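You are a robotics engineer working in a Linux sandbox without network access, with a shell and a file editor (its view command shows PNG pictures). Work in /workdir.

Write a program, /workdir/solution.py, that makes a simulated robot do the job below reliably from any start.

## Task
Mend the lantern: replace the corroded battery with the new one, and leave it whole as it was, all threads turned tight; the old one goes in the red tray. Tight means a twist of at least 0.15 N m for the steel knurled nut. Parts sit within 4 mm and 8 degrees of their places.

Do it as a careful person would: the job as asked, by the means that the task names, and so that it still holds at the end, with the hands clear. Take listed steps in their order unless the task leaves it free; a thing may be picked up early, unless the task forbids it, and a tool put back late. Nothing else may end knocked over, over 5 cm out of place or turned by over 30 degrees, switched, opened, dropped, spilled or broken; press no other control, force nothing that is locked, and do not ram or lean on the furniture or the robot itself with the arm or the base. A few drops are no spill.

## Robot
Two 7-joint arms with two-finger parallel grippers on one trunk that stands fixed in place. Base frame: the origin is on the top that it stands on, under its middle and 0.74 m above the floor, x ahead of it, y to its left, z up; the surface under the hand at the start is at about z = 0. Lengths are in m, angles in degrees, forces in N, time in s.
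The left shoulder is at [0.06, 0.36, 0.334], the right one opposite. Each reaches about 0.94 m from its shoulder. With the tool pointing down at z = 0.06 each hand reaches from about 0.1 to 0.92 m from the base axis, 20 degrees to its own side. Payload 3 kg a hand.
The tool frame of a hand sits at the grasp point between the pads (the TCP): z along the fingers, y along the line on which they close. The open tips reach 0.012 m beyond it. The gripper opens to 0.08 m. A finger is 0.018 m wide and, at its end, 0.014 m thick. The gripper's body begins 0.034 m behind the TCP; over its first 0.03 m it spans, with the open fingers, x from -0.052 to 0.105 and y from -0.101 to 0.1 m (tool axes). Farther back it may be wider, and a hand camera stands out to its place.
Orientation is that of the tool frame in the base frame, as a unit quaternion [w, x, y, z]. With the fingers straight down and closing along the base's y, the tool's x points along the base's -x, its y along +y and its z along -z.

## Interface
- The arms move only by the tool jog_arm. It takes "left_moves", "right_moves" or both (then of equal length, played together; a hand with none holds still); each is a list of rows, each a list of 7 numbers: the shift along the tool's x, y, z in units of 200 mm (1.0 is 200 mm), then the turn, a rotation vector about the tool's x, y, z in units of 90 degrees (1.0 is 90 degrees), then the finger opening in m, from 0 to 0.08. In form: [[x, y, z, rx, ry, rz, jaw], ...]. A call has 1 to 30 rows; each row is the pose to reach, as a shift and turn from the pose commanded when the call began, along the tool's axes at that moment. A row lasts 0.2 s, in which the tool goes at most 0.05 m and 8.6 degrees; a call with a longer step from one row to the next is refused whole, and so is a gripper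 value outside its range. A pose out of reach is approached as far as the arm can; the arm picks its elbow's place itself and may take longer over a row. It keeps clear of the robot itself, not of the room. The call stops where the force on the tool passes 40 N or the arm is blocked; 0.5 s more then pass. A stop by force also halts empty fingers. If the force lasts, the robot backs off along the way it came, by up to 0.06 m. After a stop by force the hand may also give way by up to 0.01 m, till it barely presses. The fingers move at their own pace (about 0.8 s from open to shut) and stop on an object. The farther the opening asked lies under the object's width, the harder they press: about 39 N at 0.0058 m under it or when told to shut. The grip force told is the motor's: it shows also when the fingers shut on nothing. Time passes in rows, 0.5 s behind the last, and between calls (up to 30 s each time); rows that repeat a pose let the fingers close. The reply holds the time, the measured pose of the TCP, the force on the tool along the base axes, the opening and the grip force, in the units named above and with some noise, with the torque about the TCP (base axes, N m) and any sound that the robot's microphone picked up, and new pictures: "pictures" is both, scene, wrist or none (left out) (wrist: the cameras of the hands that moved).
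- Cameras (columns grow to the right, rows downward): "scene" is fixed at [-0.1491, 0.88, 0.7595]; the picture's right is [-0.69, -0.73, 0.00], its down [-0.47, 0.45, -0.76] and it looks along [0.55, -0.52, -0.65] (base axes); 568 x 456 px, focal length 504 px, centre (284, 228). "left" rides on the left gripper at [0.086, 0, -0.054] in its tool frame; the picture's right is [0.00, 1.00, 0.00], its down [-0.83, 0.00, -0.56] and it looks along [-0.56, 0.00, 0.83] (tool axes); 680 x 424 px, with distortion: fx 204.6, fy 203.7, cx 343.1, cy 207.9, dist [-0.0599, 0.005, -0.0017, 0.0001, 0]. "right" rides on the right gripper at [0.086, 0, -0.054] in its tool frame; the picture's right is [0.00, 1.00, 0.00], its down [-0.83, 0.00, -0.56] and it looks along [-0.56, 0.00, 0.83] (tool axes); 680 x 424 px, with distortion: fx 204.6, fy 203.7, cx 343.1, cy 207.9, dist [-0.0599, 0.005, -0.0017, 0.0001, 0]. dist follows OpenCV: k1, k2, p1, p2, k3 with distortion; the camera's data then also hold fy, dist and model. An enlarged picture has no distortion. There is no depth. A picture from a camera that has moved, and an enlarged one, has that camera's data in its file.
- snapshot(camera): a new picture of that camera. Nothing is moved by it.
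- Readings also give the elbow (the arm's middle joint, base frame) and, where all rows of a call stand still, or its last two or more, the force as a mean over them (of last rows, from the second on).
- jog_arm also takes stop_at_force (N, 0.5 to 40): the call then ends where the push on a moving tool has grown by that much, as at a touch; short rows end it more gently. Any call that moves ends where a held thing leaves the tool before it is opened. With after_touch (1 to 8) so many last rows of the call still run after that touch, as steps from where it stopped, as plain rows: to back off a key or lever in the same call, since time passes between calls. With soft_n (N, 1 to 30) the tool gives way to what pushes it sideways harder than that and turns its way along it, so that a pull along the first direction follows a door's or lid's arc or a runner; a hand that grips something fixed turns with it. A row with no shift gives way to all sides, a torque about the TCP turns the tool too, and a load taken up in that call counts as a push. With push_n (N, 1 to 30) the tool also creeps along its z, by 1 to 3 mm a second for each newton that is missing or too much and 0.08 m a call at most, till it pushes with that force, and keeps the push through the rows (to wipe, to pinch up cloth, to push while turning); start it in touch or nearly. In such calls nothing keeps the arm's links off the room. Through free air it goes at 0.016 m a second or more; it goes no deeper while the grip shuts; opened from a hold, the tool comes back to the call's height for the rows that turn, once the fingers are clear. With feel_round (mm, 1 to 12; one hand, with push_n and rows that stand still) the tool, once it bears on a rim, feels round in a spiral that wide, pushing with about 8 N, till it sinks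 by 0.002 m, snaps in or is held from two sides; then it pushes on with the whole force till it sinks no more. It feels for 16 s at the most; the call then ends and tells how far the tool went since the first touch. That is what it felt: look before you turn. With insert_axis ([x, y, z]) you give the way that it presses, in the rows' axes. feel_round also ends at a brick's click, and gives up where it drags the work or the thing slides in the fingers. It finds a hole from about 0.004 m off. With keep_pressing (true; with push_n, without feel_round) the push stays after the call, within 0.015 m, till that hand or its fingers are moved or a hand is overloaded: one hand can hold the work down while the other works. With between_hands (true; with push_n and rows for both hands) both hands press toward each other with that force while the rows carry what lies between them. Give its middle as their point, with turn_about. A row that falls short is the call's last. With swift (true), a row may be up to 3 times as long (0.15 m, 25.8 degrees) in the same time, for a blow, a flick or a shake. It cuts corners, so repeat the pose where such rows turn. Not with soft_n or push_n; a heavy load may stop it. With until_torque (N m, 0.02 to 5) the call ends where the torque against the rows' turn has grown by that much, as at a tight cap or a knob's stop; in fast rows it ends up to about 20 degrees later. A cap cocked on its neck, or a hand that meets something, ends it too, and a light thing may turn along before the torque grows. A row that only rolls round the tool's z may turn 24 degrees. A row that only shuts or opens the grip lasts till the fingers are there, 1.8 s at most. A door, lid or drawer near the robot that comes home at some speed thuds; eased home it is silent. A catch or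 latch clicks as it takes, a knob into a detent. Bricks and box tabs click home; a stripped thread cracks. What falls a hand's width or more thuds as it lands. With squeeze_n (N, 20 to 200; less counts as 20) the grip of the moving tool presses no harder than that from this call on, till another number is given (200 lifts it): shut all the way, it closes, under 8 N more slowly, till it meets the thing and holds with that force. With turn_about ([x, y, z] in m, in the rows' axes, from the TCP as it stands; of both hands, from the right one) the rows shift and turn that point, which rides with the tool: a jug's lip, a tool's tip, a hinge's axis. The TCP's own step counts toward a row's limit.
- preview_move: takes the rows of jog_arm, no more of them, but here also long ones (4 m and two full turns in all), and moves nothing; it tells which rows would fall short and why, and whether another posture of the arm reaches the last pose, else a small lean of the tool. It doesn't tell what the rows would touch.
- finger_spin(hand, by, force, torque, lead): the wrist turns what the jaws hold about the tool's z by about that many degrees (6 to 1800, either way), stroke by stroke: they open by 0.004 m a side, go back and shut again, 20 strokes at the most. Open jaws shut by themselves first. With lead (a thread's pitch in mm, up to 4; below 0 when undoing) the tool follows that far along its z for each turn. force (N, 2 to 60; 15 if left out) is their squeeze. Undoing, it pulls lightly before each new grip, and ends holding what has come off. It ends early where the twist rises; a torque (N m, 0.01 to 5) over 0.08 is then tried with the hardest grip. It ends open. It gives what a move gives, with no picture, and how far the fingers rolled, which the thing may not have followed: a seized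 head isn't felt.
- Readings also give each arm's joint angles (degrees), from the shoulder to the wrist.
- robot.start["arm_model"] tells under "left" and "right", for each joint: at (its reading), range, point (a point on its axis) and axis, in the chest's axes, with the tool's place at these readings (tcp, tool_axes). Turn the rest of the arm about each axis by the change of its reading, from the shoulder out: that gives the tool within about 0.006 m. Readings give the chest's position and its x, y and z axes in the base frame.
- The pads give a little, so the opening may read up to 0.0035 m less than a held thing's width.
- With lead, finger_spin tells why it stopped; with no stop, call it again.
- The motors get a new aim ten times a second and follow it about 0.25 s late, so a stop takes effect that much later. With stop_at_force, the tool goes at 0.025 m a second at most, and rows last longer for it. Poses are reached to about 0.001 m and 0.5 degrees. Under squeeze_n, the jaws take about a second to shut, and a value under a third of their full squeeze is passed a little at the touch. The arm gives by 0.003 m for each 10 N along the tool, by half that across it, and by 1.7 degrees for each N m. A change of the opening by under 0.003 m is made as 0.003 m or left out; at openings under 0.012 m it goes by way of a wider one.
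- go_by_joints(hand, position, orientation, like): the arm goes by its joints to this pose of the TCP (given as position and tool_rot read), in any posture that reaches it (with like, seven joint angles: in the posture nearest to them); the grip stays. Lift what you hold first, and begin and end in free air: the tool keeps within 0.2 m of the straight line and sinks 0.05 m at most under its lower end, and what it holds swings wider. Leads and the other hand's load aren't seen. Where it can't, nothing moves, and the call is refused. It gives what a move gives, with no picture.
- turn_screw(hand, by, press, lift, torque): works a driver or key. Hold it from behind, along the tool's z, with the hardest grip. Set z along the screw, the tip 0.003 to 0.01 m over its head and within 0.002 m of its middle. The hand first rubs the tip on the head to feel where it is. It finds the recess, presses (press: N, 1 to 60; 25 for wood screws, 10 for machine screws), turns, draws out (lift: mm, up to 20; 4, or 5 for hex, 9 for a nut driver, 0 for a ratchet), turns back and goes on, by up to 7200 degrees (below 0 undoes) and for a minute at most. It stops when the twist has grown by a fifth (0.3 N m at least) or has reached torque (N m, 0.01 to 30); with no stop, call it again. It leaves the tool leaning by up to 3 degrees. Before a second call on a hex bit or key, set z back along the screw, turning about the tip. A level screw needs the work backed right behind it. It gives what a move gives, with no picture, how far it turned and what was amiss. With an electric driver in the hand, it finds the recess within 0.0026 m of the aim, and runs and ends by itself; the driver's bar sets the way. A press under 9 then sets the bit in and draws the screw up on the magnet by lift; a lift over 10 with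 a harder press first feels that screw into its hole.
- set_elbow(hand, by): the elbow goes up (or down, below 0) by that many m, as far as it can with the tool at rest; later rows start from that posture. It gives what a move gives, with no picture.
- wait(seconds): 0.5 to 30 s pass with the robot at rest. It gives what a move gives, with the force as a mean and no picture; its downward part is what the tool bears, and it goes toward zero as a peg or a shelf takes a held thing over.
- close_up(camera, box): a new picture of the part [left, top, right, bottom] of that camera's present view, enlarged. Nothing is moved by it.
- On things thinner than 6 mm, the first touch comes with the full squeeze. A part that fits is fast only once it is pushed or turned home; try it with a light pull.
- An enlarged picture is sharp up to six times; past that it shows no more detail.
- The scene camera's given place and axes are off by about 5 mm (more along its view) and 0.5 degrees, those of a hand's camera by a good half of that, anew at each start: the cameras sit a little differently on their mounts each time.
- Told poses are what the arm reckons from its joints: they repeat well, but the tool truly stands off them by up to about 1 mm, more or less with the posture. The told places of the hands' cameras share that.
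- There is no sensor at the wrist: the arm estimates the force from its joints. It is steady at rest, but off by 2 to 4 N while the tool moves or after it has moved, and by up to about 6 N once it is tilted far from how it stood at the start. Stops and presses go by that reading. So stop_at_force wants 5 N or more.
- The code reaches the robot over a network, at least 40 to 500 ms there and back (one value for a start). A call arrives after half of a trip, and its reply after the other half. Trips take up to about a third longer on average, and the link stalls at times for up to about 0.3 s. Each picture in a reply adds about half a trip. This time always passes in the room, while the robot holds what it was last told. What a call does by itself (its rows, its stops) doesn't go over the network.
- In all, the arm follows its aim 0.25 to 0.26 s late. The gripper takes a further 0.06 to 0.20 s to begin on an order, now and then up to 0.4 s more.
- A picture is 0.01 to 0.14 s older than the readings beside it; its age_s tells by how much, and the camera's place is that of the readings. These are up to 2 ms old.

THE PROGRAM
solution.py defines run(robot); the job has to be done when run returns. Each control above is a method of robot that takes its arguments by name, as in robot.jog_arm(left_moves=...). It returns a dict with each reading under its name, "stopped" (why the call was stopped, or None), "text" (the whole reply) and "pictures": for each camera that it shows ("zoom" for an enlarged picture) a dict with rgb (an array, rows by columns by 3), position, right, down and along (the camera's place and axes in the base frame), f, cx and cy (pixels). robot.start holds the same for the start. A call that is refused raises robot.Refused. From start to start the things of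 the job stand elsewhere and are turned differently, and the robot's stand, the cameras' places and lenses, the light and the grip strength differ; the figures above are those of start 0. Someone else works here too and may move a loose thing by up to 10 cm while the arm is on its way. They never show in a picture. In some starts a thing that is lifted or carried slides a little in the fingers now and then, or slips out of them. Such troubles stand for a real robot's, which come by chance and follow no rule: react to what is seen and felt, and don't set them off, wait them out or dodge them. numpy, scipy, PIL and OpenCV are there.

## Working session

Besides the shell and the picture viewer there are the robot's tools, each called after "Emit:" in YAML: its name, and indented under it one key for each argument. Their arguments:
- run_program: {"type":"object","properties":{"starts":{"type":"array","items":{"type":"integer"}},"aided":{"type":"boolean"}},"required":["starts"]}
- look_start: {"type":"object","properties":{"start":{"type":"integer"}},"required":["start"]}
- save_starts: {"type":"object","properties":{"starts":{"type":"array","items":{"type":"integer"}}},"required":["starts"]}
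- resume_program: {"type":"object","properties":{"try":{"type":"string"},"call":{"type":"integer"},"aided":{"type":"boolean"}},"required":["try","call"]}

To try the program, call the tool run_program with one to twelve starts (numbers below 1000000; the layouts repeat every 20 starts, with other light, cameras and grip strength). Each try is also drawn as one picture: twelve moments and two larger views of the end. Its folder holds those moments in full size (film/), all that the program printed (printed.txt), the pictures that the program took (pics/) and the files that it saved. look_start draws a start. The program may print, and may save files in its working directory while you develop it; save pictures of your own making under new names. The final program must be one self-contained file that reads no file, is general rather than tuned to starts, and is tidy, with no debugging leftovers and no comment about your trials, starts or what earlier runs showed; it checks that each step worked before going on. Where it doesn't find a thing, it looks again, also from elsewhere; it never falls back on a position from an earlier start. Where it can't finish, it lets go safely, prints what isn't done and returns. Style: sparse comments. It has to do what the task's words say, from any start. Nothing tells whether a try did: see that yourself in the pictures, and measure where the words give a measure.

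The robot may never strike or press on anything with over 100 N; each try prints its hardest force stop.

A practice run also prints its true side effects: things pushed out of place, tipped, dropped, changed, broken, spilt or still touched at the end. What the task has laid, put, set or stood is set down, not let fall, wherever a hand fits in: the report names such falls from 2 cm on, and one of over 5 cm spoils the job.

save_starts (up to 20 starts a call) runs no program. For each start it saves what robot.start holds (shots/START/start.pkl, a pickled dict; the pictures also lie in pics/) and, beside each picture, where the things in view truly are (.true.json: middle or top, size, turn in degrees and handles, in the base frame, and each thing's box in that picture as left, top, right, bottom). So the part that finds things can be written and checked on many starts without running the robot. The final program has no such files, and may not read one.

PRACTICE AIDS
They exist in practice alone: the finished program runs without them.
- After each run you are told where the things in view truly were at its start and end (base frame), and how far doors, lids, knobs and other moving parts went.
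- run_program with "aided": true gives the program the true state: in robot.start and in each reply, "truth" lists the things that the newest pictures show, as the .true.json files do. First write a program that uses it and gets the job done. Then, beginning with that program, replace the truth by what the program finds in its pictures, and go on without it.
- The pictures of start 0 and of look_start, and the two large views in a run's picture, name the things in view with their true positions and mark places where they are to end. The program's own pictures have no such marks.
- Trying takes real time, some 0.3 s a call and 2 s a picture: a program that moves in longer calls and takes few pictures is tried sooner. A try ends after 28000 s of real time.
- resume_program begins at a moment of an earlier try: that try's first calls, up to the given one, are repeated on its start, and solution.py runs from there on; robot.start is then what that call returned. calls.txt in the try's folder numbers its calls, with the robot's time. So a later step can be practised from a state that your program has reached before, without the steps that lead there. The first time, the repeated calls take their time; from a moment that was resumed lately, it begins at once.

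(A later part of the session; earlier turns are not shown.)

View /workdir/v/m.png

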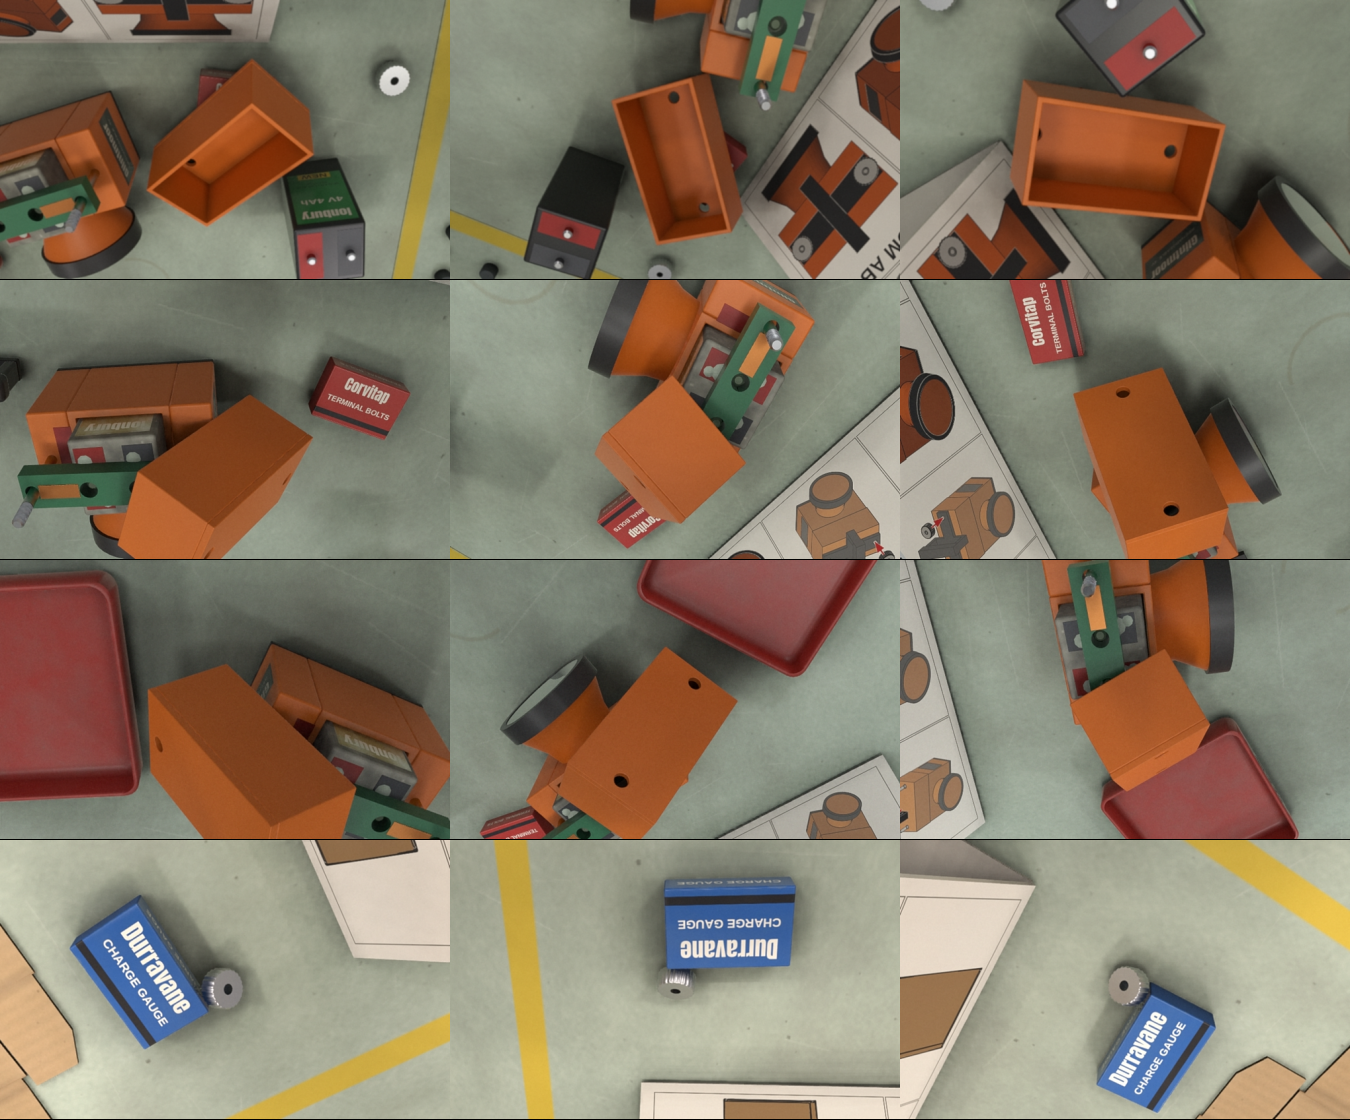

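```bash
cd /workdir && wc -l src/*.py && cat build.sh && cat src/motion.py src/camera.py
```

```text
   72 src/base0.py
   45 src/bench.py
   93 src/camera.py
   15 src/dev.py
  368 src/job.py
  148 src/look.py
  196 src/motion.py
  151 src/parts.py
  188 src/plan.py
  242 src/shape.py
  102 src/trace.py
   41 src/x1.py
   34 src/x2.py
   28 src/x3.py
   38 src/x4.py
   20 src/x5.py
   19 src/x6.py
 1800 total
#!/bin/sh
cd /workdir/src && cat motion.py camera.py shape.py parts.py bench.py plan.py look.py job.py "$@" > ../solution.py && cd .. && python3 -m py_compile solution.py && wc -l solution.py
from contextlib import suppress
from functools import cached_property, lru_cache
from itertools import product
from operator import itemgetter

import cv2
import numpy as np
from scipy import ndimage
from scipy.spatial import ConvexHull
from scipy.spatial.transform import Rotation

UP = np.array([0.0, 0.0, 1.0])
DOWN = np.diag([-1.0, 1.0, -1.0])


class Trouble(Exception):
    pass


def turn(axis, degrees):
    return Rotation.from_euler(axis, degrees, degrees=True).as_matrix()


def down(yaw, pitch=0.0):
    """Fingers down, hand camera looking toward yaw; pitch leans the wrist that way too."""
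    return turn('z', yaw) @ turn('y', pitch) @ DOWN


def wrap(angle, period=360.0):
    return (angle + period / 2) % period - period / 2


def heading(v):
    return np.degrees(np.arctan2(v[..., 1], v[..., 0]))


def yaw_of(R):
    return heading(R[..., 1]) - 90


def lean_of(R):
    return np.arccos(np.clip(-R[2, 2], -1, 1))


def rotvec(R):
    return Rotation.from_matrix(R).as_rotvec()


def spin(v):
    return Rotation.from_rotvec(v).as_matrix()


class Pose:
    """A pose; for weighing many at once, p and R may be stacks."""

    def __init__(self, p, R=np.eye(3)):
        self.p, self.R = np.array(p, float), R

    def __matmul__(self, other):
        return Pose(self.p + self.R @ other.p, self.R @ other.R)

    def __getitem__(self, index):
        return Pose(self.p[index], self.R[index])

    def place(self, points):
        return np.asarray(points, float) @ np.swapaxes(self.R, -1, -2) + (self.p if self.p.ndim == 1 else self.p[:, None])

    def local(self, points):
        return (np.asarray(points, float) - self.p) @ self.R

    def inverse(self):
        return Pose(self.local(np.zeros(3)), self.R.T)

    def nudged(self, d):
        return Pose(self.p + d[:3], spin(d[3:]) @ self.R)

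    def way_to(self, other):
        return np.concatenate([other.p - self.p, rotvec(other.R @ self.R.T)])

    def apart(self, other):
        """Distance and angle."""
        d = self.way_to(other)
        return np.array([np.linalg.norm(d[:3]), np.degrees(np.linalg.norm(d[3:]))])

    def raised(self, height):
        return Pose(self.p + UP * height, self.R)

    def at_least(self, z):
        return self.raised(max(z - self.p[2], 0))

    def backed(self, length):
        return Pose(self.p - self.R[..., 2] * length, self.R)

    def turned(self, degrees):
        return Pose(self.p, turn('z', degrees) @ self.R)

    @property
    def yaw(self):
        return heading(self.R[:, 0])


def standing(x, y, z=0.0, yaw=0.0):
    return Pose([x, y, z], turn('z', yaw))


def every(places, turns):
    return Pose(np.repeat(places, len(turns), 0), np.tile(turns, (len(places), 1, 1)))


class Arm:
    WRIST, CRANK = 0.207, 0.088
    FOREARM = np.array([(inward, right, rise) for right in np.linspace(-0.07, 0.13, 7)
                        for inward, rise in ((0.03, -0.02), (0.05, -0.05), (0.09, -0.065), (0.14, -0.045), (0.18, -0.01))])

    def __init__(self, robot, hand):
        self.robot, self.hand, self.jaw = robot, hand, 0.08
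        self.shoulder = np.add(robot.start['chest position'], robot.start['arm_model'][hand]['point'][0])
        self.mid_roll = -45 if hand == 'left' else 45
        self.read(robot.start)
        self.aim = self.tool

    def read(self, reply):
        w, x, y, z = reply[self.hand + '_tool_rot']
        self.tool = Pose(reply[self.hand + '_position'], Rotation.from_quat([x, y, z, w]).as_matrix())
        self.width, self.load = reply[self.hand + '_width'], reply[self.hand + '_ft_force'][2]
        return reply['stopped']

    def reaches(self, tool, margin=0.0):
        """Whether the tool can stand so, and come there from above."""
        to_shoulder = np.array([self.shoulder - tool.backed(self.WRIST).p - UP * rise for rise in np.linspace(0, 0.16, 5)])
        along = np.sum(to_shoulder * tool.R[..., 2], -1)
        span = np.hypot(along, np.sqrt(np.sum(to_shoulder ** 2, -1) - along ** 2) - self.CRANK)
        roll = wrap(yaw_of(tool.R) - heading(tool.p - self.shoulder) - self.mid_roll)
        within = (span > 0.219 + margin) & (span < 0.67 - margin) & (along > -0.75 * span)
        return within.all(0) & (np.abs(roll) < 154 - 800 * margin)

    def underside(self, tool, opening):
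        """Points under the hand, the wrist and the forearm."""
        wrist = tool.backed(self.WRIST).p
        inward = (self.shoulder - wrist) * [1, 1, 0]
        inward /= np.linalg.norm(inward, axis=-1, keepdims=True)
        axes = np.stack(np.broadcast_arrays(inward, np.cross(UP, inward), UP), -1)
        return np.concatenate([tool.place(hand_points(opening)), Pose(wrist, axes).place(self.FOREARM)], -2)

    def polar(self, pose):
        """The wrist's bearing, distance and height from the shoulder, the tool's lean, and its roll."""
        wrist = pose.backed(self.WRIST).p - self.shoulder
        R = turn('z', -heading(wrist)) @ pose.R
        lean = np.cross(R[:, 2], UP)
        lean /= np.sinc(lean_of(R) / np.pi)
        roll = wrap(yaw_of(spin(-lean) @ R) - self.mid_roll)
        return np.array([heading(wrist), np.hypot(*wrist[:2]), wrist[2], *lean, roll])

    def from_polar(self, bearing, distance, height, *lean_and_roll):
        *lean, roll = lean_and_roll
        arm = Pose(self.shoulder, turn('z', bearing)) @ Pose([distance, 0, height], spin(lean) @ down(roll + self.mid_roll))
        return arm.backed(-self.WRIST)

    def steps(self, way, step, arc=False):
        """Poses along the way, no more than step apart; with arc, the way leads round the shoulder."""
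        poses = []
        for start, end in zip(way, way[1:]):
            def pose(t):
                if arc:
                    return self.from_polar(*(self.polar(start) * (1 - t) + self.polar(end) * t))
                return start.nudged(start.way_to(end) * t)

            pace = 100 * np.max([pose(t).apart(pose(t + 0.01)) for t in (0, 0.5, 0.99)], 0)
            n = max(1, int(np.ceil(np.max(pace / [step, min(8.0, step * 400)]))))
            poses += [pose(k / n) for k in range(1, n + 1)]
        return poses

    def row(self, pose, jaw):
        step = self.aim.inverse() @ pose
        return [*(step.p / 0.2).tolist(), *(rotvec(step.R) / (np.pi / 2)).tolist(), float(jaw)]

    def jog(self, poses_and_jaws, pressing=False, **options):
        """Returns whether a touch ended the move. Rows count from the commanded pose, which aim keeps track of."""
        rows = [self.row(*item) for item in poses_and_jaws]
        stopped = self.read(self.robot.jog_arm(**{self.hand + '_moves': rows}, **options))
        self.aim, self.jaw = poses_and_jaws[-1]
        miss = np.max(self.aim.apart(self.tool) / [0.002, 1.7]) * (not pressing)
        self.aim = self.aim.nudged(self.aim.way_to(self.tool) * (1.0 if stopped or miss > 1 else 0.0 if pressing else 0.3))
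        if stopped and 'force on the tool changed' in stopped:
            return True
        if stopped or miss > 3:
            raise Trouble(stopped or 'the arm fell short')
        return False

    def go(self, *way, jaw=None, step=0.04, arc=False, **options):
        poses = self.steps([self.aim, *way], step, arc)
        jaw = self.jaw if jaw is None else jaw
        return any(self.jog([(pose, jaw) for pose in poses[k:k + 30]], **options) for k in range(0, len(poses), 30))

    def grip(self, jaw):
        self.jog([(self.aim, jaw)] * 2)


COLOURS = ('green', 'orange', 'red', 'dark', 'steel', 'casing', 'bench', 'tape')
BENCH = np.array([-0.055, 0.115])


def ramp(value, zero, one):
    return np.clip((value - zero) / (one - zero), 0, 1)


def chroma(rgb):
    return -np.diff(np.log(rgb + 8), axis=-1)


class Lens:
    """What is learnt about a camera: how it sits off its told place, and its colour cast."""

    def __init__(self):
        self.mount, self.cast = np.zeros(6), np.zeros(2)


class View:
    def __init__(self, picture, lens, hidden_by=()):
        self.rgb = np.array(picture['rgb'][..., :3], np.float32)
        self.smooth = cv2.GaussianBlur(self.rgb, (0, 0), 0.8)
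        self.size = np.array(self.rgb.shape[1::-1])
        axes = np.array([picture['right'], picture['down'], picture['along']], float)
        self.told = Pose(picture['position'], Rotation.from_matrix(axes.T).as_matrix())
        self.focal = np.array([picture['f'], picture.get('fy') or picture['f']], float)
        self.centre = np.array([picture['cx'], picture['cy']], float)
        self.dist = np.array(picture.get('dist', np.zeros(5)), float)
        self.lens, self.hidden_by = lens, list(hidden_by)

    @cached_property
    def colours(self):
        """How much each pixel looks like each of COLOURS."""
        level = self.smooth.mean(2)
        rg, gb = np.moveaxis(chroma(self.smooth) - self.lens.cast, 2, 0)
        tint = np.hypot(rg, gb)
        off_bench = np.hypot((gb - rg - BENCH[1] + BENCH[0]) / 2, (rg + gb - BENCH.sum()) / 2.5)
        bench = ramp(off_bench, 0.055, 0.025) * ramp(level, 50, 75)
        green = ramp(rg, -0.15, -0.32)
        return np.array([
            green,
            ramp(rg, 0.2, 0.4) * ramp(gb - 0.4 * rg, -0.03, 0.1),
            ramp(rg, 0.25, 0.5) * ramp(gb - 0.4 * rg, 0.05, -0.08),
            ramp(level, 160, 60) * ramp(tint, 0.4, 0.2) * (1 - bench),
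            np.maximum(ramp(level, 70, 110) * ramp(tint, 0.25, 0.12) * ramp(gb - rg, 0.14, 0.07), ramp(level, 215, 240)),
            np.maximum(ramp(tint, 0.35, 0.2) * (1 - bench), green),
            bench,
            ramp(gb - rg, 0.15, 0.25) * ramp(rg + gb, 0.1, 0.2) * ramp(rg, -0.15, -0.08) * ramp(level, 50, 75)], np.float32)

    @cached_property
    def bare(self):
        level = self.smooth.mean(2)
        spotless = ramp(level / (cv2.morphologyEx(level, cv2.MORPH_CLOSE, np.ones((13, 13))) + 1), 0.6, 0.8)
        return cv2.erode(cv2.medianBlur(self.colours[-2] + self.colours[-1], 5) * spotless, np.ones((3, 3)))

    def camera(self, extra=0.0):
        d = self.lens.mount + extra
        return self.told @ Pose(d[:3], spin(d[3:]))

    def project(self, points, extra=0.0):
        q = self.camera(extra).local(points)
        depth = np.maximum(q[..., 2], 1e-4)
        x, y = q[..., 0] / depth, q[..., 1] / depth
        k1, k2, p1, p2, k3 = self.dist
        r = np.minimum(x * x + y * y, 9.0)
        gain = 1 + r * (k1 + r * (k2 + r * k3))
        uv = np.stack([x * gain + 2 * p1 * x * y + p2 * (r + 2 * x * x),
                       y * gain + p1 * (r + 2 * y * y) + 2 * p2 * x * y], -1)
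        return np.clip(uv * self.focal + self.centre, -1e4, 1e4)

    def inside(self, uv, margin=2):
        return np.all((uv > margin) & (uv < self.size - 1 - margin), -1)

    def unhidden(self, points, things):
        eye, seen = self.camera().p, np.ones(len(points), bool)
        for shape, pose in [*things, *self.hidden_by]:
            seen &= ~shape.hides(pose.local(points), pose.local(eye))
        return seen


def lookup(image, uv, outside=0.0):
    flat = uv.astype(np.float32).reshape(-1, uv.shape[-2], 2)
    out = cv2.remap(image, flat, None, cv2.INTER_LINEAR, borderValue=(outside,) * 4)
    return out.reshape(uv.shape[:-1] + image.shape[2:])


def grid(centre, half, cell, z):
    x = centre[0] + np.arange(-half[0], half[0] + cell / 2, cell)
    y = centre[1] + np.arange(-half[1], half[1] + cell / 2, cell)
    return np.stack(np.broadcast_arrays(x[:, None], y[None, :], z), -1)
```

```bash
cd /workdir && cat src/shape.py src/parts.py
```

```text
def box(x, y, z, corner=0.0):
    """Corner points in mm; x and y are half sizes or ranges, z is a range."""
    spans = [(-s, s) if np.isscalar(s) else s for s in (x, y, z)]
    rounding = [(1, 0, 0), (0, 1, 0), (0, 0, 1), (.707, .707, 0), (.707, 0, .707), (0, .707, .707)]
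    return np.unique([[spans[k][s[k]] + (2 * s[k] - 1) * corner * (d[k] - 1) for k in range(3)]
                      for s in np.ndindex(2, 2, 2) for d in rounding], axis=0)


def ring(x, radius, z, n=24):
    a = np.arange(n) * 2 * np.pi / n
    return np.stack([x + radius * np.cos(a), radius * np.sin(a), np.full(n, float(z))], -1)


def lathe(x, *profile):
    return np.vstack([ring(x, radius, z) for radius, z in profile])


def patch(x, y, z):
    return np.array([[x[0], -y, z], [x[1], -y, z], [x[1], y, z], [x[0], y, z]], float)


class Shape:
    """Convex pieces (colour, points in mm), and outlines on level faces with their colour on the left."""

    def __init__(self, pieces, marks=()):
        self.pieces, self.marks, self.planes, edges, tints = pieces, marks, [], [], []
        for colour, points in pieces:
            hull = ConvexHull(points / 1000)
            self.planes.append(np.unique(hull.equations.round(6), axis=0))
            for i, k in np.ndindex(len(hull.simplices), 3):
                j = hull.neighbors[i, k]
                m, n = hull.equations[[i, j], :3]
                if j > i and m @ n < 0.9999:
                    edges.append([*hull.points[np.delete(hull.simplices[i], k)], m, n, (m + n) / 2])
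                    tints.append(COLOURS.index(colour))
        for colour, points in marks:
            facing = UP if points[0, 2] > 0 else -UP
            for a, b in zip(points / 1000, np.roll(points, -1, 0) / 1000):
                edges.append([a, b, facing, facing, np.cross(b - a, UP) / np.linalg.norm(b - a)])
                tints.append(COLOURS.index(colour))
        self.a, self.b, self.m, self.n, self.out = np.array(edges).transpose(1, 0, 2)
        self.tint, self.bend = np.array(tints), np.sum(self.m * self.n, 1)
        self.corners = np.vstack([points for _, points in pieces]) / 1000
        self.middle = (self.corners.min(0) + self.corners.max(0)) / 2

    def lying(self, R):
        """The pose that is turned by R and touches the bench, with its middle over the origin."""
        return Pose([*-R[:2] @ self.middle, -np.min(self.corners @ R[2])], R)

    def hides(self, points, eye):
        hidden = np.zeros(len(points), bool)
        for planes in self.planes:
            start = points @ planes[:, :3].T + planes[:, 3] + 0.0002
            rise = (eye - points) @ planes[:, :3].T
            t = -start / np.where(np.abs(rise) < 1e-12, 1e-12, rise)
            hidden |= np.where(rise < 0, t, 0).max(1, initial=0) < np.where(rise >= 0, t, 1).min(1, initial=1)
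        return hidden

    @cached_property
    def cloud(self):
        points = np.linspace(self.a, self.b, 11).reshape(-1, 3)
        points = np.vstack([points * [k, k, 1] for k in (1, 0.5, 0)])
        return points[np.unique((points / 0.012).round(), axis=0, return_index=True)[1]]

    def top(self, pose, points):
        """The height of the upper side at each point's place, and its colour (-1: the shape is not there)."""
        height, tint = np.zeros(points.shape[:-1]), np.full(points.shape[:-1], -1)
        for (colour, _), planes in zip(self.pieces, self.planes):
            slope = planes[:, :3] @ pose.R[2]
            slope[np.abs(slope) < 1e-6] = 1e-9
            z = -(pose.local(points * [1, 1, 0]) @ planes[:, :3].T + planes[:, 3]) / slope
            top = np.where(slope > 0, z, 9).min(-1)
            higher = top > np.maximum(np.where(slope < 0, z, -9).max(-1), height)
            height[higher], tint[higher] = top[higher], COLOURS.index(colour)
        return height, tint

    def from_above(self, pose):
        """Points on the upper side with their colours, and points just beside the shape."""
        corners = pose.place(self.corners)
        low, high = corners.min(0), corners.max(0)
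        cell = np.sqrt(np.prod((high - low)[:2])) / 14
        points = grid((low + high) / 2, (high - low) / 2 + 2.5 * cell, cell, 0.0)
        points[..., 2], tint = self.top(pose, points)
        own = pose.local(points)
        for colour, outline in self.marks:
            a = outline / 1000
            left = np.cross(np.roll(a, -1, 0) - a, own[..., None, :] - a)[..., 2] > 0
            tint[left.all(2) & (np.abs(own[..., 2] - a[0, 2]) < 0.002)] = COLOURS.index(colour)
        gap, nearest = ndimage.distance_transform_edt(tint < 0, return_indices=True)
        points[..., 2] = points[tuple(nearest)][..., 2]
        return points[tint >= 0], tint[tint >= 0], points[(gap > 1.2) & (gap < 2.3)]

    def outline(self, pose, view, spacing, others=()):
        """Points on the edges in view, the outward way in the picture, and the colour that ends there (-1: none)."""
        sight = pose.local(view.camera().p) - self.a
        first, second = np.sum(self.m * sight, 1) > 0, np.sum(self.n * sight, 1) > 0
        crease = first & second & (self.bend < 0.5)
        shown = np.flatnonzero((first != second) | crease | (first & (self.bend == 1)))
        a, b = pose.place(self.a[shown]), pose.place(self.b[shown])
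        length = np.clip(np.linalg.norm(view.project(a) - view.project(b), axis=1), 1e-6, 600)
        ends = np.cumsum(length)
        at = np.arange(0, ends[-1], spacing)
        k = np.searchsorted(ends, at)
        points = b[k] + (a - b)[k] * ((ends[k] - at) / length[k])[:, None]
        uv = view.project(points)
        across = (view.project(points + (b - a)[k] * 0.01) - uv)[:, ::-1] * [-1, 1]
        outward = view.project(points + self.out[shown[k]] @ pose.R.T * 1e-4) - uv
        across *= (np.sign(np.sum(across * outward, 1)) / (np.linalg.norm(across, axis=1) + 1e-12))[:, None]
        keep = view.inside(uv) & view.unhidden(points, [(self, pose), *others])
        return points[keep], across[keep], np.where(crease, -1, self.tint)[shown[k]][keep]


def nearest_edges(view, uv, across, tint, reach):
    """For each point the offset in pixels to the likeliest edge across it, and a weight for that."""
    offsets = np.arange(-reach - 3, reach + 3.1, 0.5)
    line = uv[:, None] + offsets[:, None] * across[:, None]
    side = across[:, None, ::-1] * [-1, 1]
    profile = sum(lookup(view.smooth, line + k * side) for k in (-1.2, 0, 1.2)) / 3
    slope = np.linalg.norm(profile[:, 6:-4] - profile[:, 4:-6], axis=2)
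    before, here, after = slope[:, :-2], slope[:, 1:-1], slope[:, 2:]
    strength = here / (profile[:, 6:-6].mean(2) + 40)
    agrees = np.zeros_like(here)
    for k in set(tint) - {-1}:
        colour = lookup(view.colours[k], line[tint == k])
        agrees[tint == k] = colour[:, 1:-11] - colour[:, 11:-1]
    peak = (here > before) & (here >= after) & (strength > 0.025) & view.inside(line[:, 6:-6])
    worth = peak * strength / (strength + 0.1) * np.clip(0.25 + agrees, 0.03, 1)
    offsets = offsets[6:-6]
    k = np.argmax(worth * np.exp(-0.5 * (offsets / (0.7 * reach)) ** 2), 1)
    i = np.arange(len(uv))
    bow = np.minimum(before - 2 * here + after, -1e-6)[i, k]
    return offsets[k] + np.clip(0.25 * (before - after)[i, k] / bow, -0.5, 0.5), worth[i, k]


FLAT = np.diag([0.02, 0.02, 0, 0, 0, 0.3])
SLID = np.diag([0, 0, 0.005, 0, 0, 0])
STUCK = np.diag([0.001, 0.001, 0.02, 0.05, 0.05, 0.02])
MOUNT = np.array([0.003, 0.003, 0.003, 0.006, 0.006, 0.006])


def fit(shape, pose, views, doubt=FLAT, others=(), reach=0.004, calibrate=False):
    """Move the pose till the shape's edges lie on the pictures'; returns it and the share that do."""
    moved, share, lens = np.zeros(6), 0.0, views[0].lens
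    for stage in (1, 1, 0.7, 0.5, 0.35, 0.25, 0.15, 0.1, 0, 0):
        H, g = np.eye(12), -np.concatenate([moved, lens.mount / MOUNT * calibrate])
        hits, total = 0.0, 1e-9
        for view in views:
            scale = view.focal[0] / np.linalg.norm(pose.place(shape.corners.mean(0)) - view.camera().p)
            span = int(np.clip(reach * stage * scale, 2, 30))
            points, across, tint = shape.outline(pose, view, 3, others)
            if len(points) < 5:
                continue
            uv = view.project(points)
            offset, worth = nearest_edges(view, uv, across, tint, span)
            shifts = [view.project(pose.nudged(d * 1e-3).place(pose.local(points))) for d in doubt.T]
            shifts += [view.project(points, d * 1e-3) for d in np.diag(MOUNT)] if calibrate else [uv] * 6
            J = np.sum((np.array(shifts) - uv) * across, 2).T * 1e3
            weight = worth / (1 + (offset / (0.35 * span)) ** 2) / span
            H += J.T @ (J * weight[:, None])
            g += J.T @ (offset * weight)
            hits += np.sum((worth > 0) & (np.abs(offset) < max(1.0, 0.0005 * scale)))
            total += len(points)
        step = np.linalg.solve(H, g)
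        pose, moved, share = pose.nudged(doubt @ step[:6]), moved + step[:6], hits / total
        lens.mount += step[6:] * MOUNT
    return pose, share


def best_fit(shape, guesses, view, doubt=FLAT, others=(), reach=0.004):
    best = (None, -1.0)
    for guess in guesses:
        best = max(best, fit(shape, guess, [view], doubt, others, reach), key=lambda found: found[1])
        if best[1] > 0.8:
            break
    return best


def aligned(shape, pose, views, others, reach=0.01):
    """The pose, shifted along the bench and turned a little, at which the most edges lie on the pictures' edges."""
    middle = Pose(pose.place(shape.middle))
    turns = [middle.turned(angle) @ middle.inverse() for angle in (0, -4, 4)]
    shifts, score = grid((0, 0), (reach, reach), reach / 5, 0.0).reshape(-1, 3), np.zeros((3, 121))
    for view in views:
        scale = view.focal[0] / np.linalg.norm(middle.p - view.camera().p)
        points, across, tint = shape.outline(pose, view, max(3, scale / 400), others)
        if len(points):
            uv = view.project(np.array([turned.place(points) for turned in turns])[:, None] + shifts[:, None])
            inner, outer = (uv + side * across * max(1.2, scale * reach / 7) for side in (-1, 1))
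            step = np.linalg.norm(lookup(view.smooth, inner) - lookup(view.smooth, outer), axis=-1)
            agrees = np.zeros_like(step)
            for k in set(tint) - {-1}:
                agrees[..., tint == k] = np.subtract(*(lookup(view.colours[k], at[:, :, tint == k]) for at in (inner, outer)))
            score += np.sum(step / (step + 25) * np.clip(0.5 + agrees, 0, 1), -1)
    i, j = np.unravel_index(score.argmax(), score.shape)
    return Pose(shifts[j]) @ turns[i] @ pose


def likeness(sight, views, R=np.eye(3), places=np.zeros((1, 3))):
    """How well the colours seen agree with a shape's sight from above, turned by R and moved to each of the places."""
    points, tint, beside = sight
    kinds, counts = np.unique(tint, return_counts=True)
    scores, weights = [], []
    for view in views:
        uv = view.project(places[:, None] + points @ R.T)
        shares = [lookup(view.colours[k], uv[:, tint == k]).mean(1) for k in kinds]
        spill = lookup(view.colours[kinds[counts.argmax()]], view.project(places[:, None] + beside @ R.T)).mean(1)
        inner = np.exp(np.average(np.log(np.array(shares) + 0.05), 0, np.sqrt(counts)))
        scores.append(inner * (1 - 0.8 * spill))
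        weights.append(view.inside(uv).mean(1) ** 2)
    return np.sum(np.multiply(scores, weights), 0) / (np.sum(weights, 0) + 0.3)


def search(shape, rest, views, centre, half, others, period, bench=None):
    """The likeliest poses of the shape resting that way within half of the centre, on the bench or on the others."""
    sight = points, tint, _ = shape.from_above(rest)
    cell = min(np.ptp(points[:, :2], axis=0).min() / 6, 0.008)
    places = grid(centre, half, cell, 0.0)
    places[..., 2] = np.max([places[..., 2], *[other.top(pose, places)[0] for other, pose in others]], 0)
    key = points[tint == tint.min()]
    seen = [lookup(v.colours[tint.min()], v.project(places + UP * np.median(key[:, 2])), np.nan) for v in views]
    away = ndimage.distance_transform_edt(np.nansum(np.subtract(seen, 0.5), 0) <= 0) * cell
    places = places[(away < np.hypot(*key[:, :2].T).min() + 1.5 * cell) & (bench.is_open(places) if bench else True)]
    for twin in (pose.place(shape.middle) for other, pose in others if other is shape):
        places = places[np.linalg.norm((places - twin)[:, :2], axis=1) > 4 * cell]
    places = places[::len(places) // 3000 + 1]
    period = period if abs(rest.R[2, 2]) > 0.99 else 360
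    yaws = np.arange(0, period, max(12, 60 * cell / np.abs(points[:, :2]).max()))
    scores = np.array([likeness(sight, views, turn('z', yaw), places) for yaw in yaws]) if len(places) else np.zeros(1)
    found = []
    while len(found) < 4 and scores.max() > 0.2:
        i, j = np.unravel_index(scores.argmax(), scores.shape)
        found.append((scores.max(), standing(*places[j], yaws[i]) @ rest))
        scores[np.ix_(np.abs(wrap(yaws - yaws[i], period)) < 30, np.linalg.norm(places - places[j], axis=1) < 0.02)] = 0
    return found


def judge(shape, guess, views, others):
    """A score from edges and colours, the share of edges found, and the pose after a fit."""
    pose, share = fit(shape, aligned(shape, guess, views, others), views, FLAT, others, 0.006)
    return share * likeness(shape.from_above(pose), views)[0], share, pose


STUD, STUD_TOP, CLEAR = 43, 0.147, 0.162
THREAD, LEAD = 2160, 0.001
STROKE, GAIN = 40, 77.5
HOVER, PUSH = 0.06, 0.0105
PROBES = [turn('z', 360 * k / n)[:, 0] * radius for radius, n in ((0.0009, 6), (0.0018, 12), (0.003, 12)) for k in range(n)]


def holes(colour, radius, *heights, xs=(-STUD, STUD)):
    return [(colour, ring(x, radius, z)[::-1]) for x in xs for z in heights]


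def lamp(*profile):
    return lathe(0, *profile)[:, [0, 2, 1]] * [1, -1, 1] + [0, 0, 40.4]


BATTERY = Shape([('casing', box(23.45, 23.45, (0, 100), 1.9)), *[('steel', lathe(x, (3, 100), (3, 104.9))) for x in (-13, 13)]],
                [('red', patch((-21.1, -5), 19.1, 100))])
BODY = Shape([('orange', box(51.35, 28.75, (0, 78))), ('orange', lamp((23, 28.75), (37, 60.9))),
              ('dark', lamp((39.3, 60.9), (39.3, 74.9))),
              *[('steel', lathe(x, (2.95, 78), (2.95, 145.9), (2.45, 146.7))) for x in (-STUD, STUD)]],
             [('dark', patch((-24.4, 24.4), 24.4, 78)), ('red', patch((-37.8, -27.8), 20, 78))])
BRIDGE = Shape([('green', box(48.6, 10.05, (0, 12)))],
               holes('green', 3.6, 0, 12) + holes('green', 4.6, 12, xs=(-13, 13))
               + [('orange', patch(x, 4.1, 12)) for x in ((-39.1, -17.9), (17.9, 39.1))])
HOOD = Shape([('orange', box(52.75, 28.85, (0, 47)))], holes('orange', 4.25, 47))
HANDLE = Shape([('dark', box(51.8, 11.85, (0, 6))), ('dark', box(6.5, 39.5, (0, 6))),
                *[('dark', box(6.5, y, (6, 31))) for y in ((32.7, 39.5), (-39.5, -32.7))],
                ('dark', box(7.75, 41.8, (30.3, 43.9), 3.2))], holes('dark', 3.5, 0, 6))
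NUT = Shape([('steel', lathe(0, (10.55, 2.65), (10.55, 14))), ('steel', lathe(0, (6, 0), (6, 2.65)))],
            holes('steel', 3.05, 0, 14, xs=(0,)))
TRAY = Shape([('red', np.vstack([box(65, 58, (0, 30)), box(58, 65, (0, 30)), box(63, 63, (0, 30))]))])
HOLLOW_TRAY = Shape([('red', box(62, 62, (0, 4)))]
                    + [('red', box((59, 65), 63, (0, 30)) @ turn('z', yaw)) for yaw in range(0, 360, 90)])
FILLING = Shape([('casing', box(42, 42, (0, 110)))])


@lru_cache
def joined(*parts):
    def moved(items, part):
        return [(colour, points + part.seat.p * 1000) for colour, points in items]
    return Shape([item for part in parts for item in moved(part.shape.pieces, part)])


def hand_shape(opening):
    y = opening * 500
    pad = box(9.5, (y, y + 14.5), (-9, 12))
    knuckle = np.vstack([box(9.5, (y + 4, y + 14.5), (-9, -8)), box(11, (y + 12, y + 26), (-24, -22))])
    root = box(12, (y + 2, y + 27), (-38, -23))
    fingers = [piece * [1, side, 1] for piece in (pad, knuckle, root) for side in (1, -1)]
    return Shape([('casing', piece) for piece in (*fingers, box((-30, 22), 100, (-90, -36)))])


@lru_cache
def hand_points(opening):
    """The hand's underside in the tool frame."""
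    y = opening / 2
    plates = [((0, s * (y + 0.007)), (0.009, 0.007), 0.012) for s in (1, -1)]
    plates += [((0, s * (y + 0.017)), (0.009, 0.009), -0.01) for s in (1, -1)]
    plates += [((0, 0), (0.027, 0.103), -0.035), ((-0.04, 0), (0.012, 0.018), -0.044), ((0.083, 0), (0.023, 0.02), -0.053),
               ((0, 0), (0.045, 0.045), -0.09), ((0.11, 0), (0.008, 0.02), -0.088), ((-0.04, 0.04), (0.03, 0.03), -0.118),
               ((0, 0), (0.06, 0.06), -0.16), ((0, 0), (0.07, 0.07), -0.24)]
    spaced = [[np.linspace(c - h, c + h, int(h / 0.011) + 2) for c, h in zip(centre, half)] + [[z]]
              for centre, half, z in plates]
    return np.vstack([np.stack(np.meshgrid(*axes), -1).reshape(-1, 3) for axes in spaced])


def strain(tool, opening):
    """The cost of a leaning hand; without bound where it would meet the bench."""
    lean, lowest = lean_of(tool.R), tool.p[2] + np.min(hand_points(opening) @ tool.R[2])
    return 0.3 * lean ** 2 + 2 * lean ** 4 if lean < 1.1 and lowest > 0.002 else np.inf


class Grip(Pose):
    """The tool's pose on a part, the width between the pads there, and the cost of so poor a hold."""

    def __init__(self, p, R, width, cost=0.0, play=0.012):
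        super().__init__(p, R)
        self.width, self.opening, self.cost = width, width + play, cost


def pinches(shape, axis, width, middle, span):
    """Grips from all round that close along the axis: on the middle, moved by span toward the hand (mm)."""
    y, grips = np.eye(3)['xyz'.index(axis)], {}
    for angle, back, side, least in product(range(0, 360, 10), (-0.008, 0.0, 0.004, 0.008), (1, -1), (0.01, 0.6)):
        z = turn(axis, angle) @ np.roll(y, 1)
        p = (middle - np.sign(z) * (np.abs(z) > least) * span) / 1000 - z * back
        grip = Grip(p, np.column_stack([side * np.cross(y, z), side * y, z]), width / 1000,
                    np.linalg.norm(p + z * back - shape.middle) + 1500 * (back + 0.008) ** 2)
        across, aside, deep = grip.local(shape.cloud).T
        in_the_way = (np.abs(across) < 0.014) & (deep < 0.016) & (np.abs(aside) > grip.width / 2 + 0.002)
        if deep.min() > -0.027 and not in_the_way.any():
            grips[angle, side, *p] = grip
    return list(grips.values())


class Part:
    """seat: its pose on the lantern; grip: the plain one, which mounts it; rests: the ways it lies, upright first."""

    def __init__(self, name, shape, period=360, seat=(0.0, 0.0), grip=None, rests=(), pinch=()):
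        self.name, self.shape, self.period, self.grip = name, shape, period, grip
        self.seat = standing(seat[0], 0, seat[1])
        self.rests = [shape.lying(turn('zy', angles)) for angles in ((0, 0), *rests)]
        self.grips = [grip, *[other for way in pinch for other in pinches(shape, *way)]]
        self.pose, self.slack = None, 0.0

    @property
    def middle(self):
        return self.pose.place(self.shape.middle)

    @property
    def stands(self):
        return self.pose.R[2, 2] > 0.999 and self.pose.p[2] < 0.006

    @property
    def proud(self):
        """How far above its seat a nut stands, slack degrees from tight."""
        return np.clip(self.slack, 0, THREAD) / 360 * LEAD

    def alike(self, pose):
        return [pose @ standing(0, 0, 0, yaw) for yaw in range(0, 360, self.period)]

    def releases(self, rest, hold, opening):
        """The ways to set it down at rest, as cost and pose: level, or tipped no farther than it will fall back."""
        axis, poses = np.cross(UP, rest.R @ hold.R[:, 2]), []
        for tip in np.radians(np.arange(0, 51, 10)):
            R = spin(axis / (np.linalg.norm(axis) + 1e-9) * tip) @ rest.R
            pivot = self.shape.corners[np.argmin(self.shape.corners @ R[2])]
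            poses.append(Pose(rest.place(pivot) * [1, 1, 0] - R @ pivot, R))
        rising = np.cumprod(np.diff([pose.place(self.shape.middle)[2] for pose in poses]) > 0)
        return [(strain(pose @ hold, opening) + 0.2 * k, pose) for k, pose in enumerate(poses[:max(1, rising.sum())])]

    @cached_property
    def to_go(self):
        """For each grip, the cost of setting down and taking anew till the plain grip is reached."""
        take = np.array([[strain(rest @ grip, grip.opening) + grip.cost for grip in self.grips] for rest in self.rests])
        leave = np.array([[min(cost for cost, _ in self.releases(rest, grip, grip.opening)) if (rest @ grip).R[2, 2] < 0.3
                           else np.inf for grip in self.grips] for rest in self.rests])
        to_go = np.array([0] + [np.inf] * (len(self.grips) - 1))
        for _ in range(4):
            to_go[1:] = np.min(leave + 3 + np.min(take + to_go, 1)[:, None], 0)[1:]
        return to_go

    def takings(self, pose):
        return [(strain(pose @ grip, grip.opening) + grip.cost + to_go, grip) for grip, to_go in zip(self.grips, self.to_go)]

    def choice(self, pose):
        """The best of the takings from each direction, the cheapest first."""
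        best = {grip.R.tobytes(): (cost, grip) for cost, grip in sorted(self.takings(pose), key=itemgetter(0))[::-1]}
        return sorted(best.values(), key=itemgetter(0))[:40]
```

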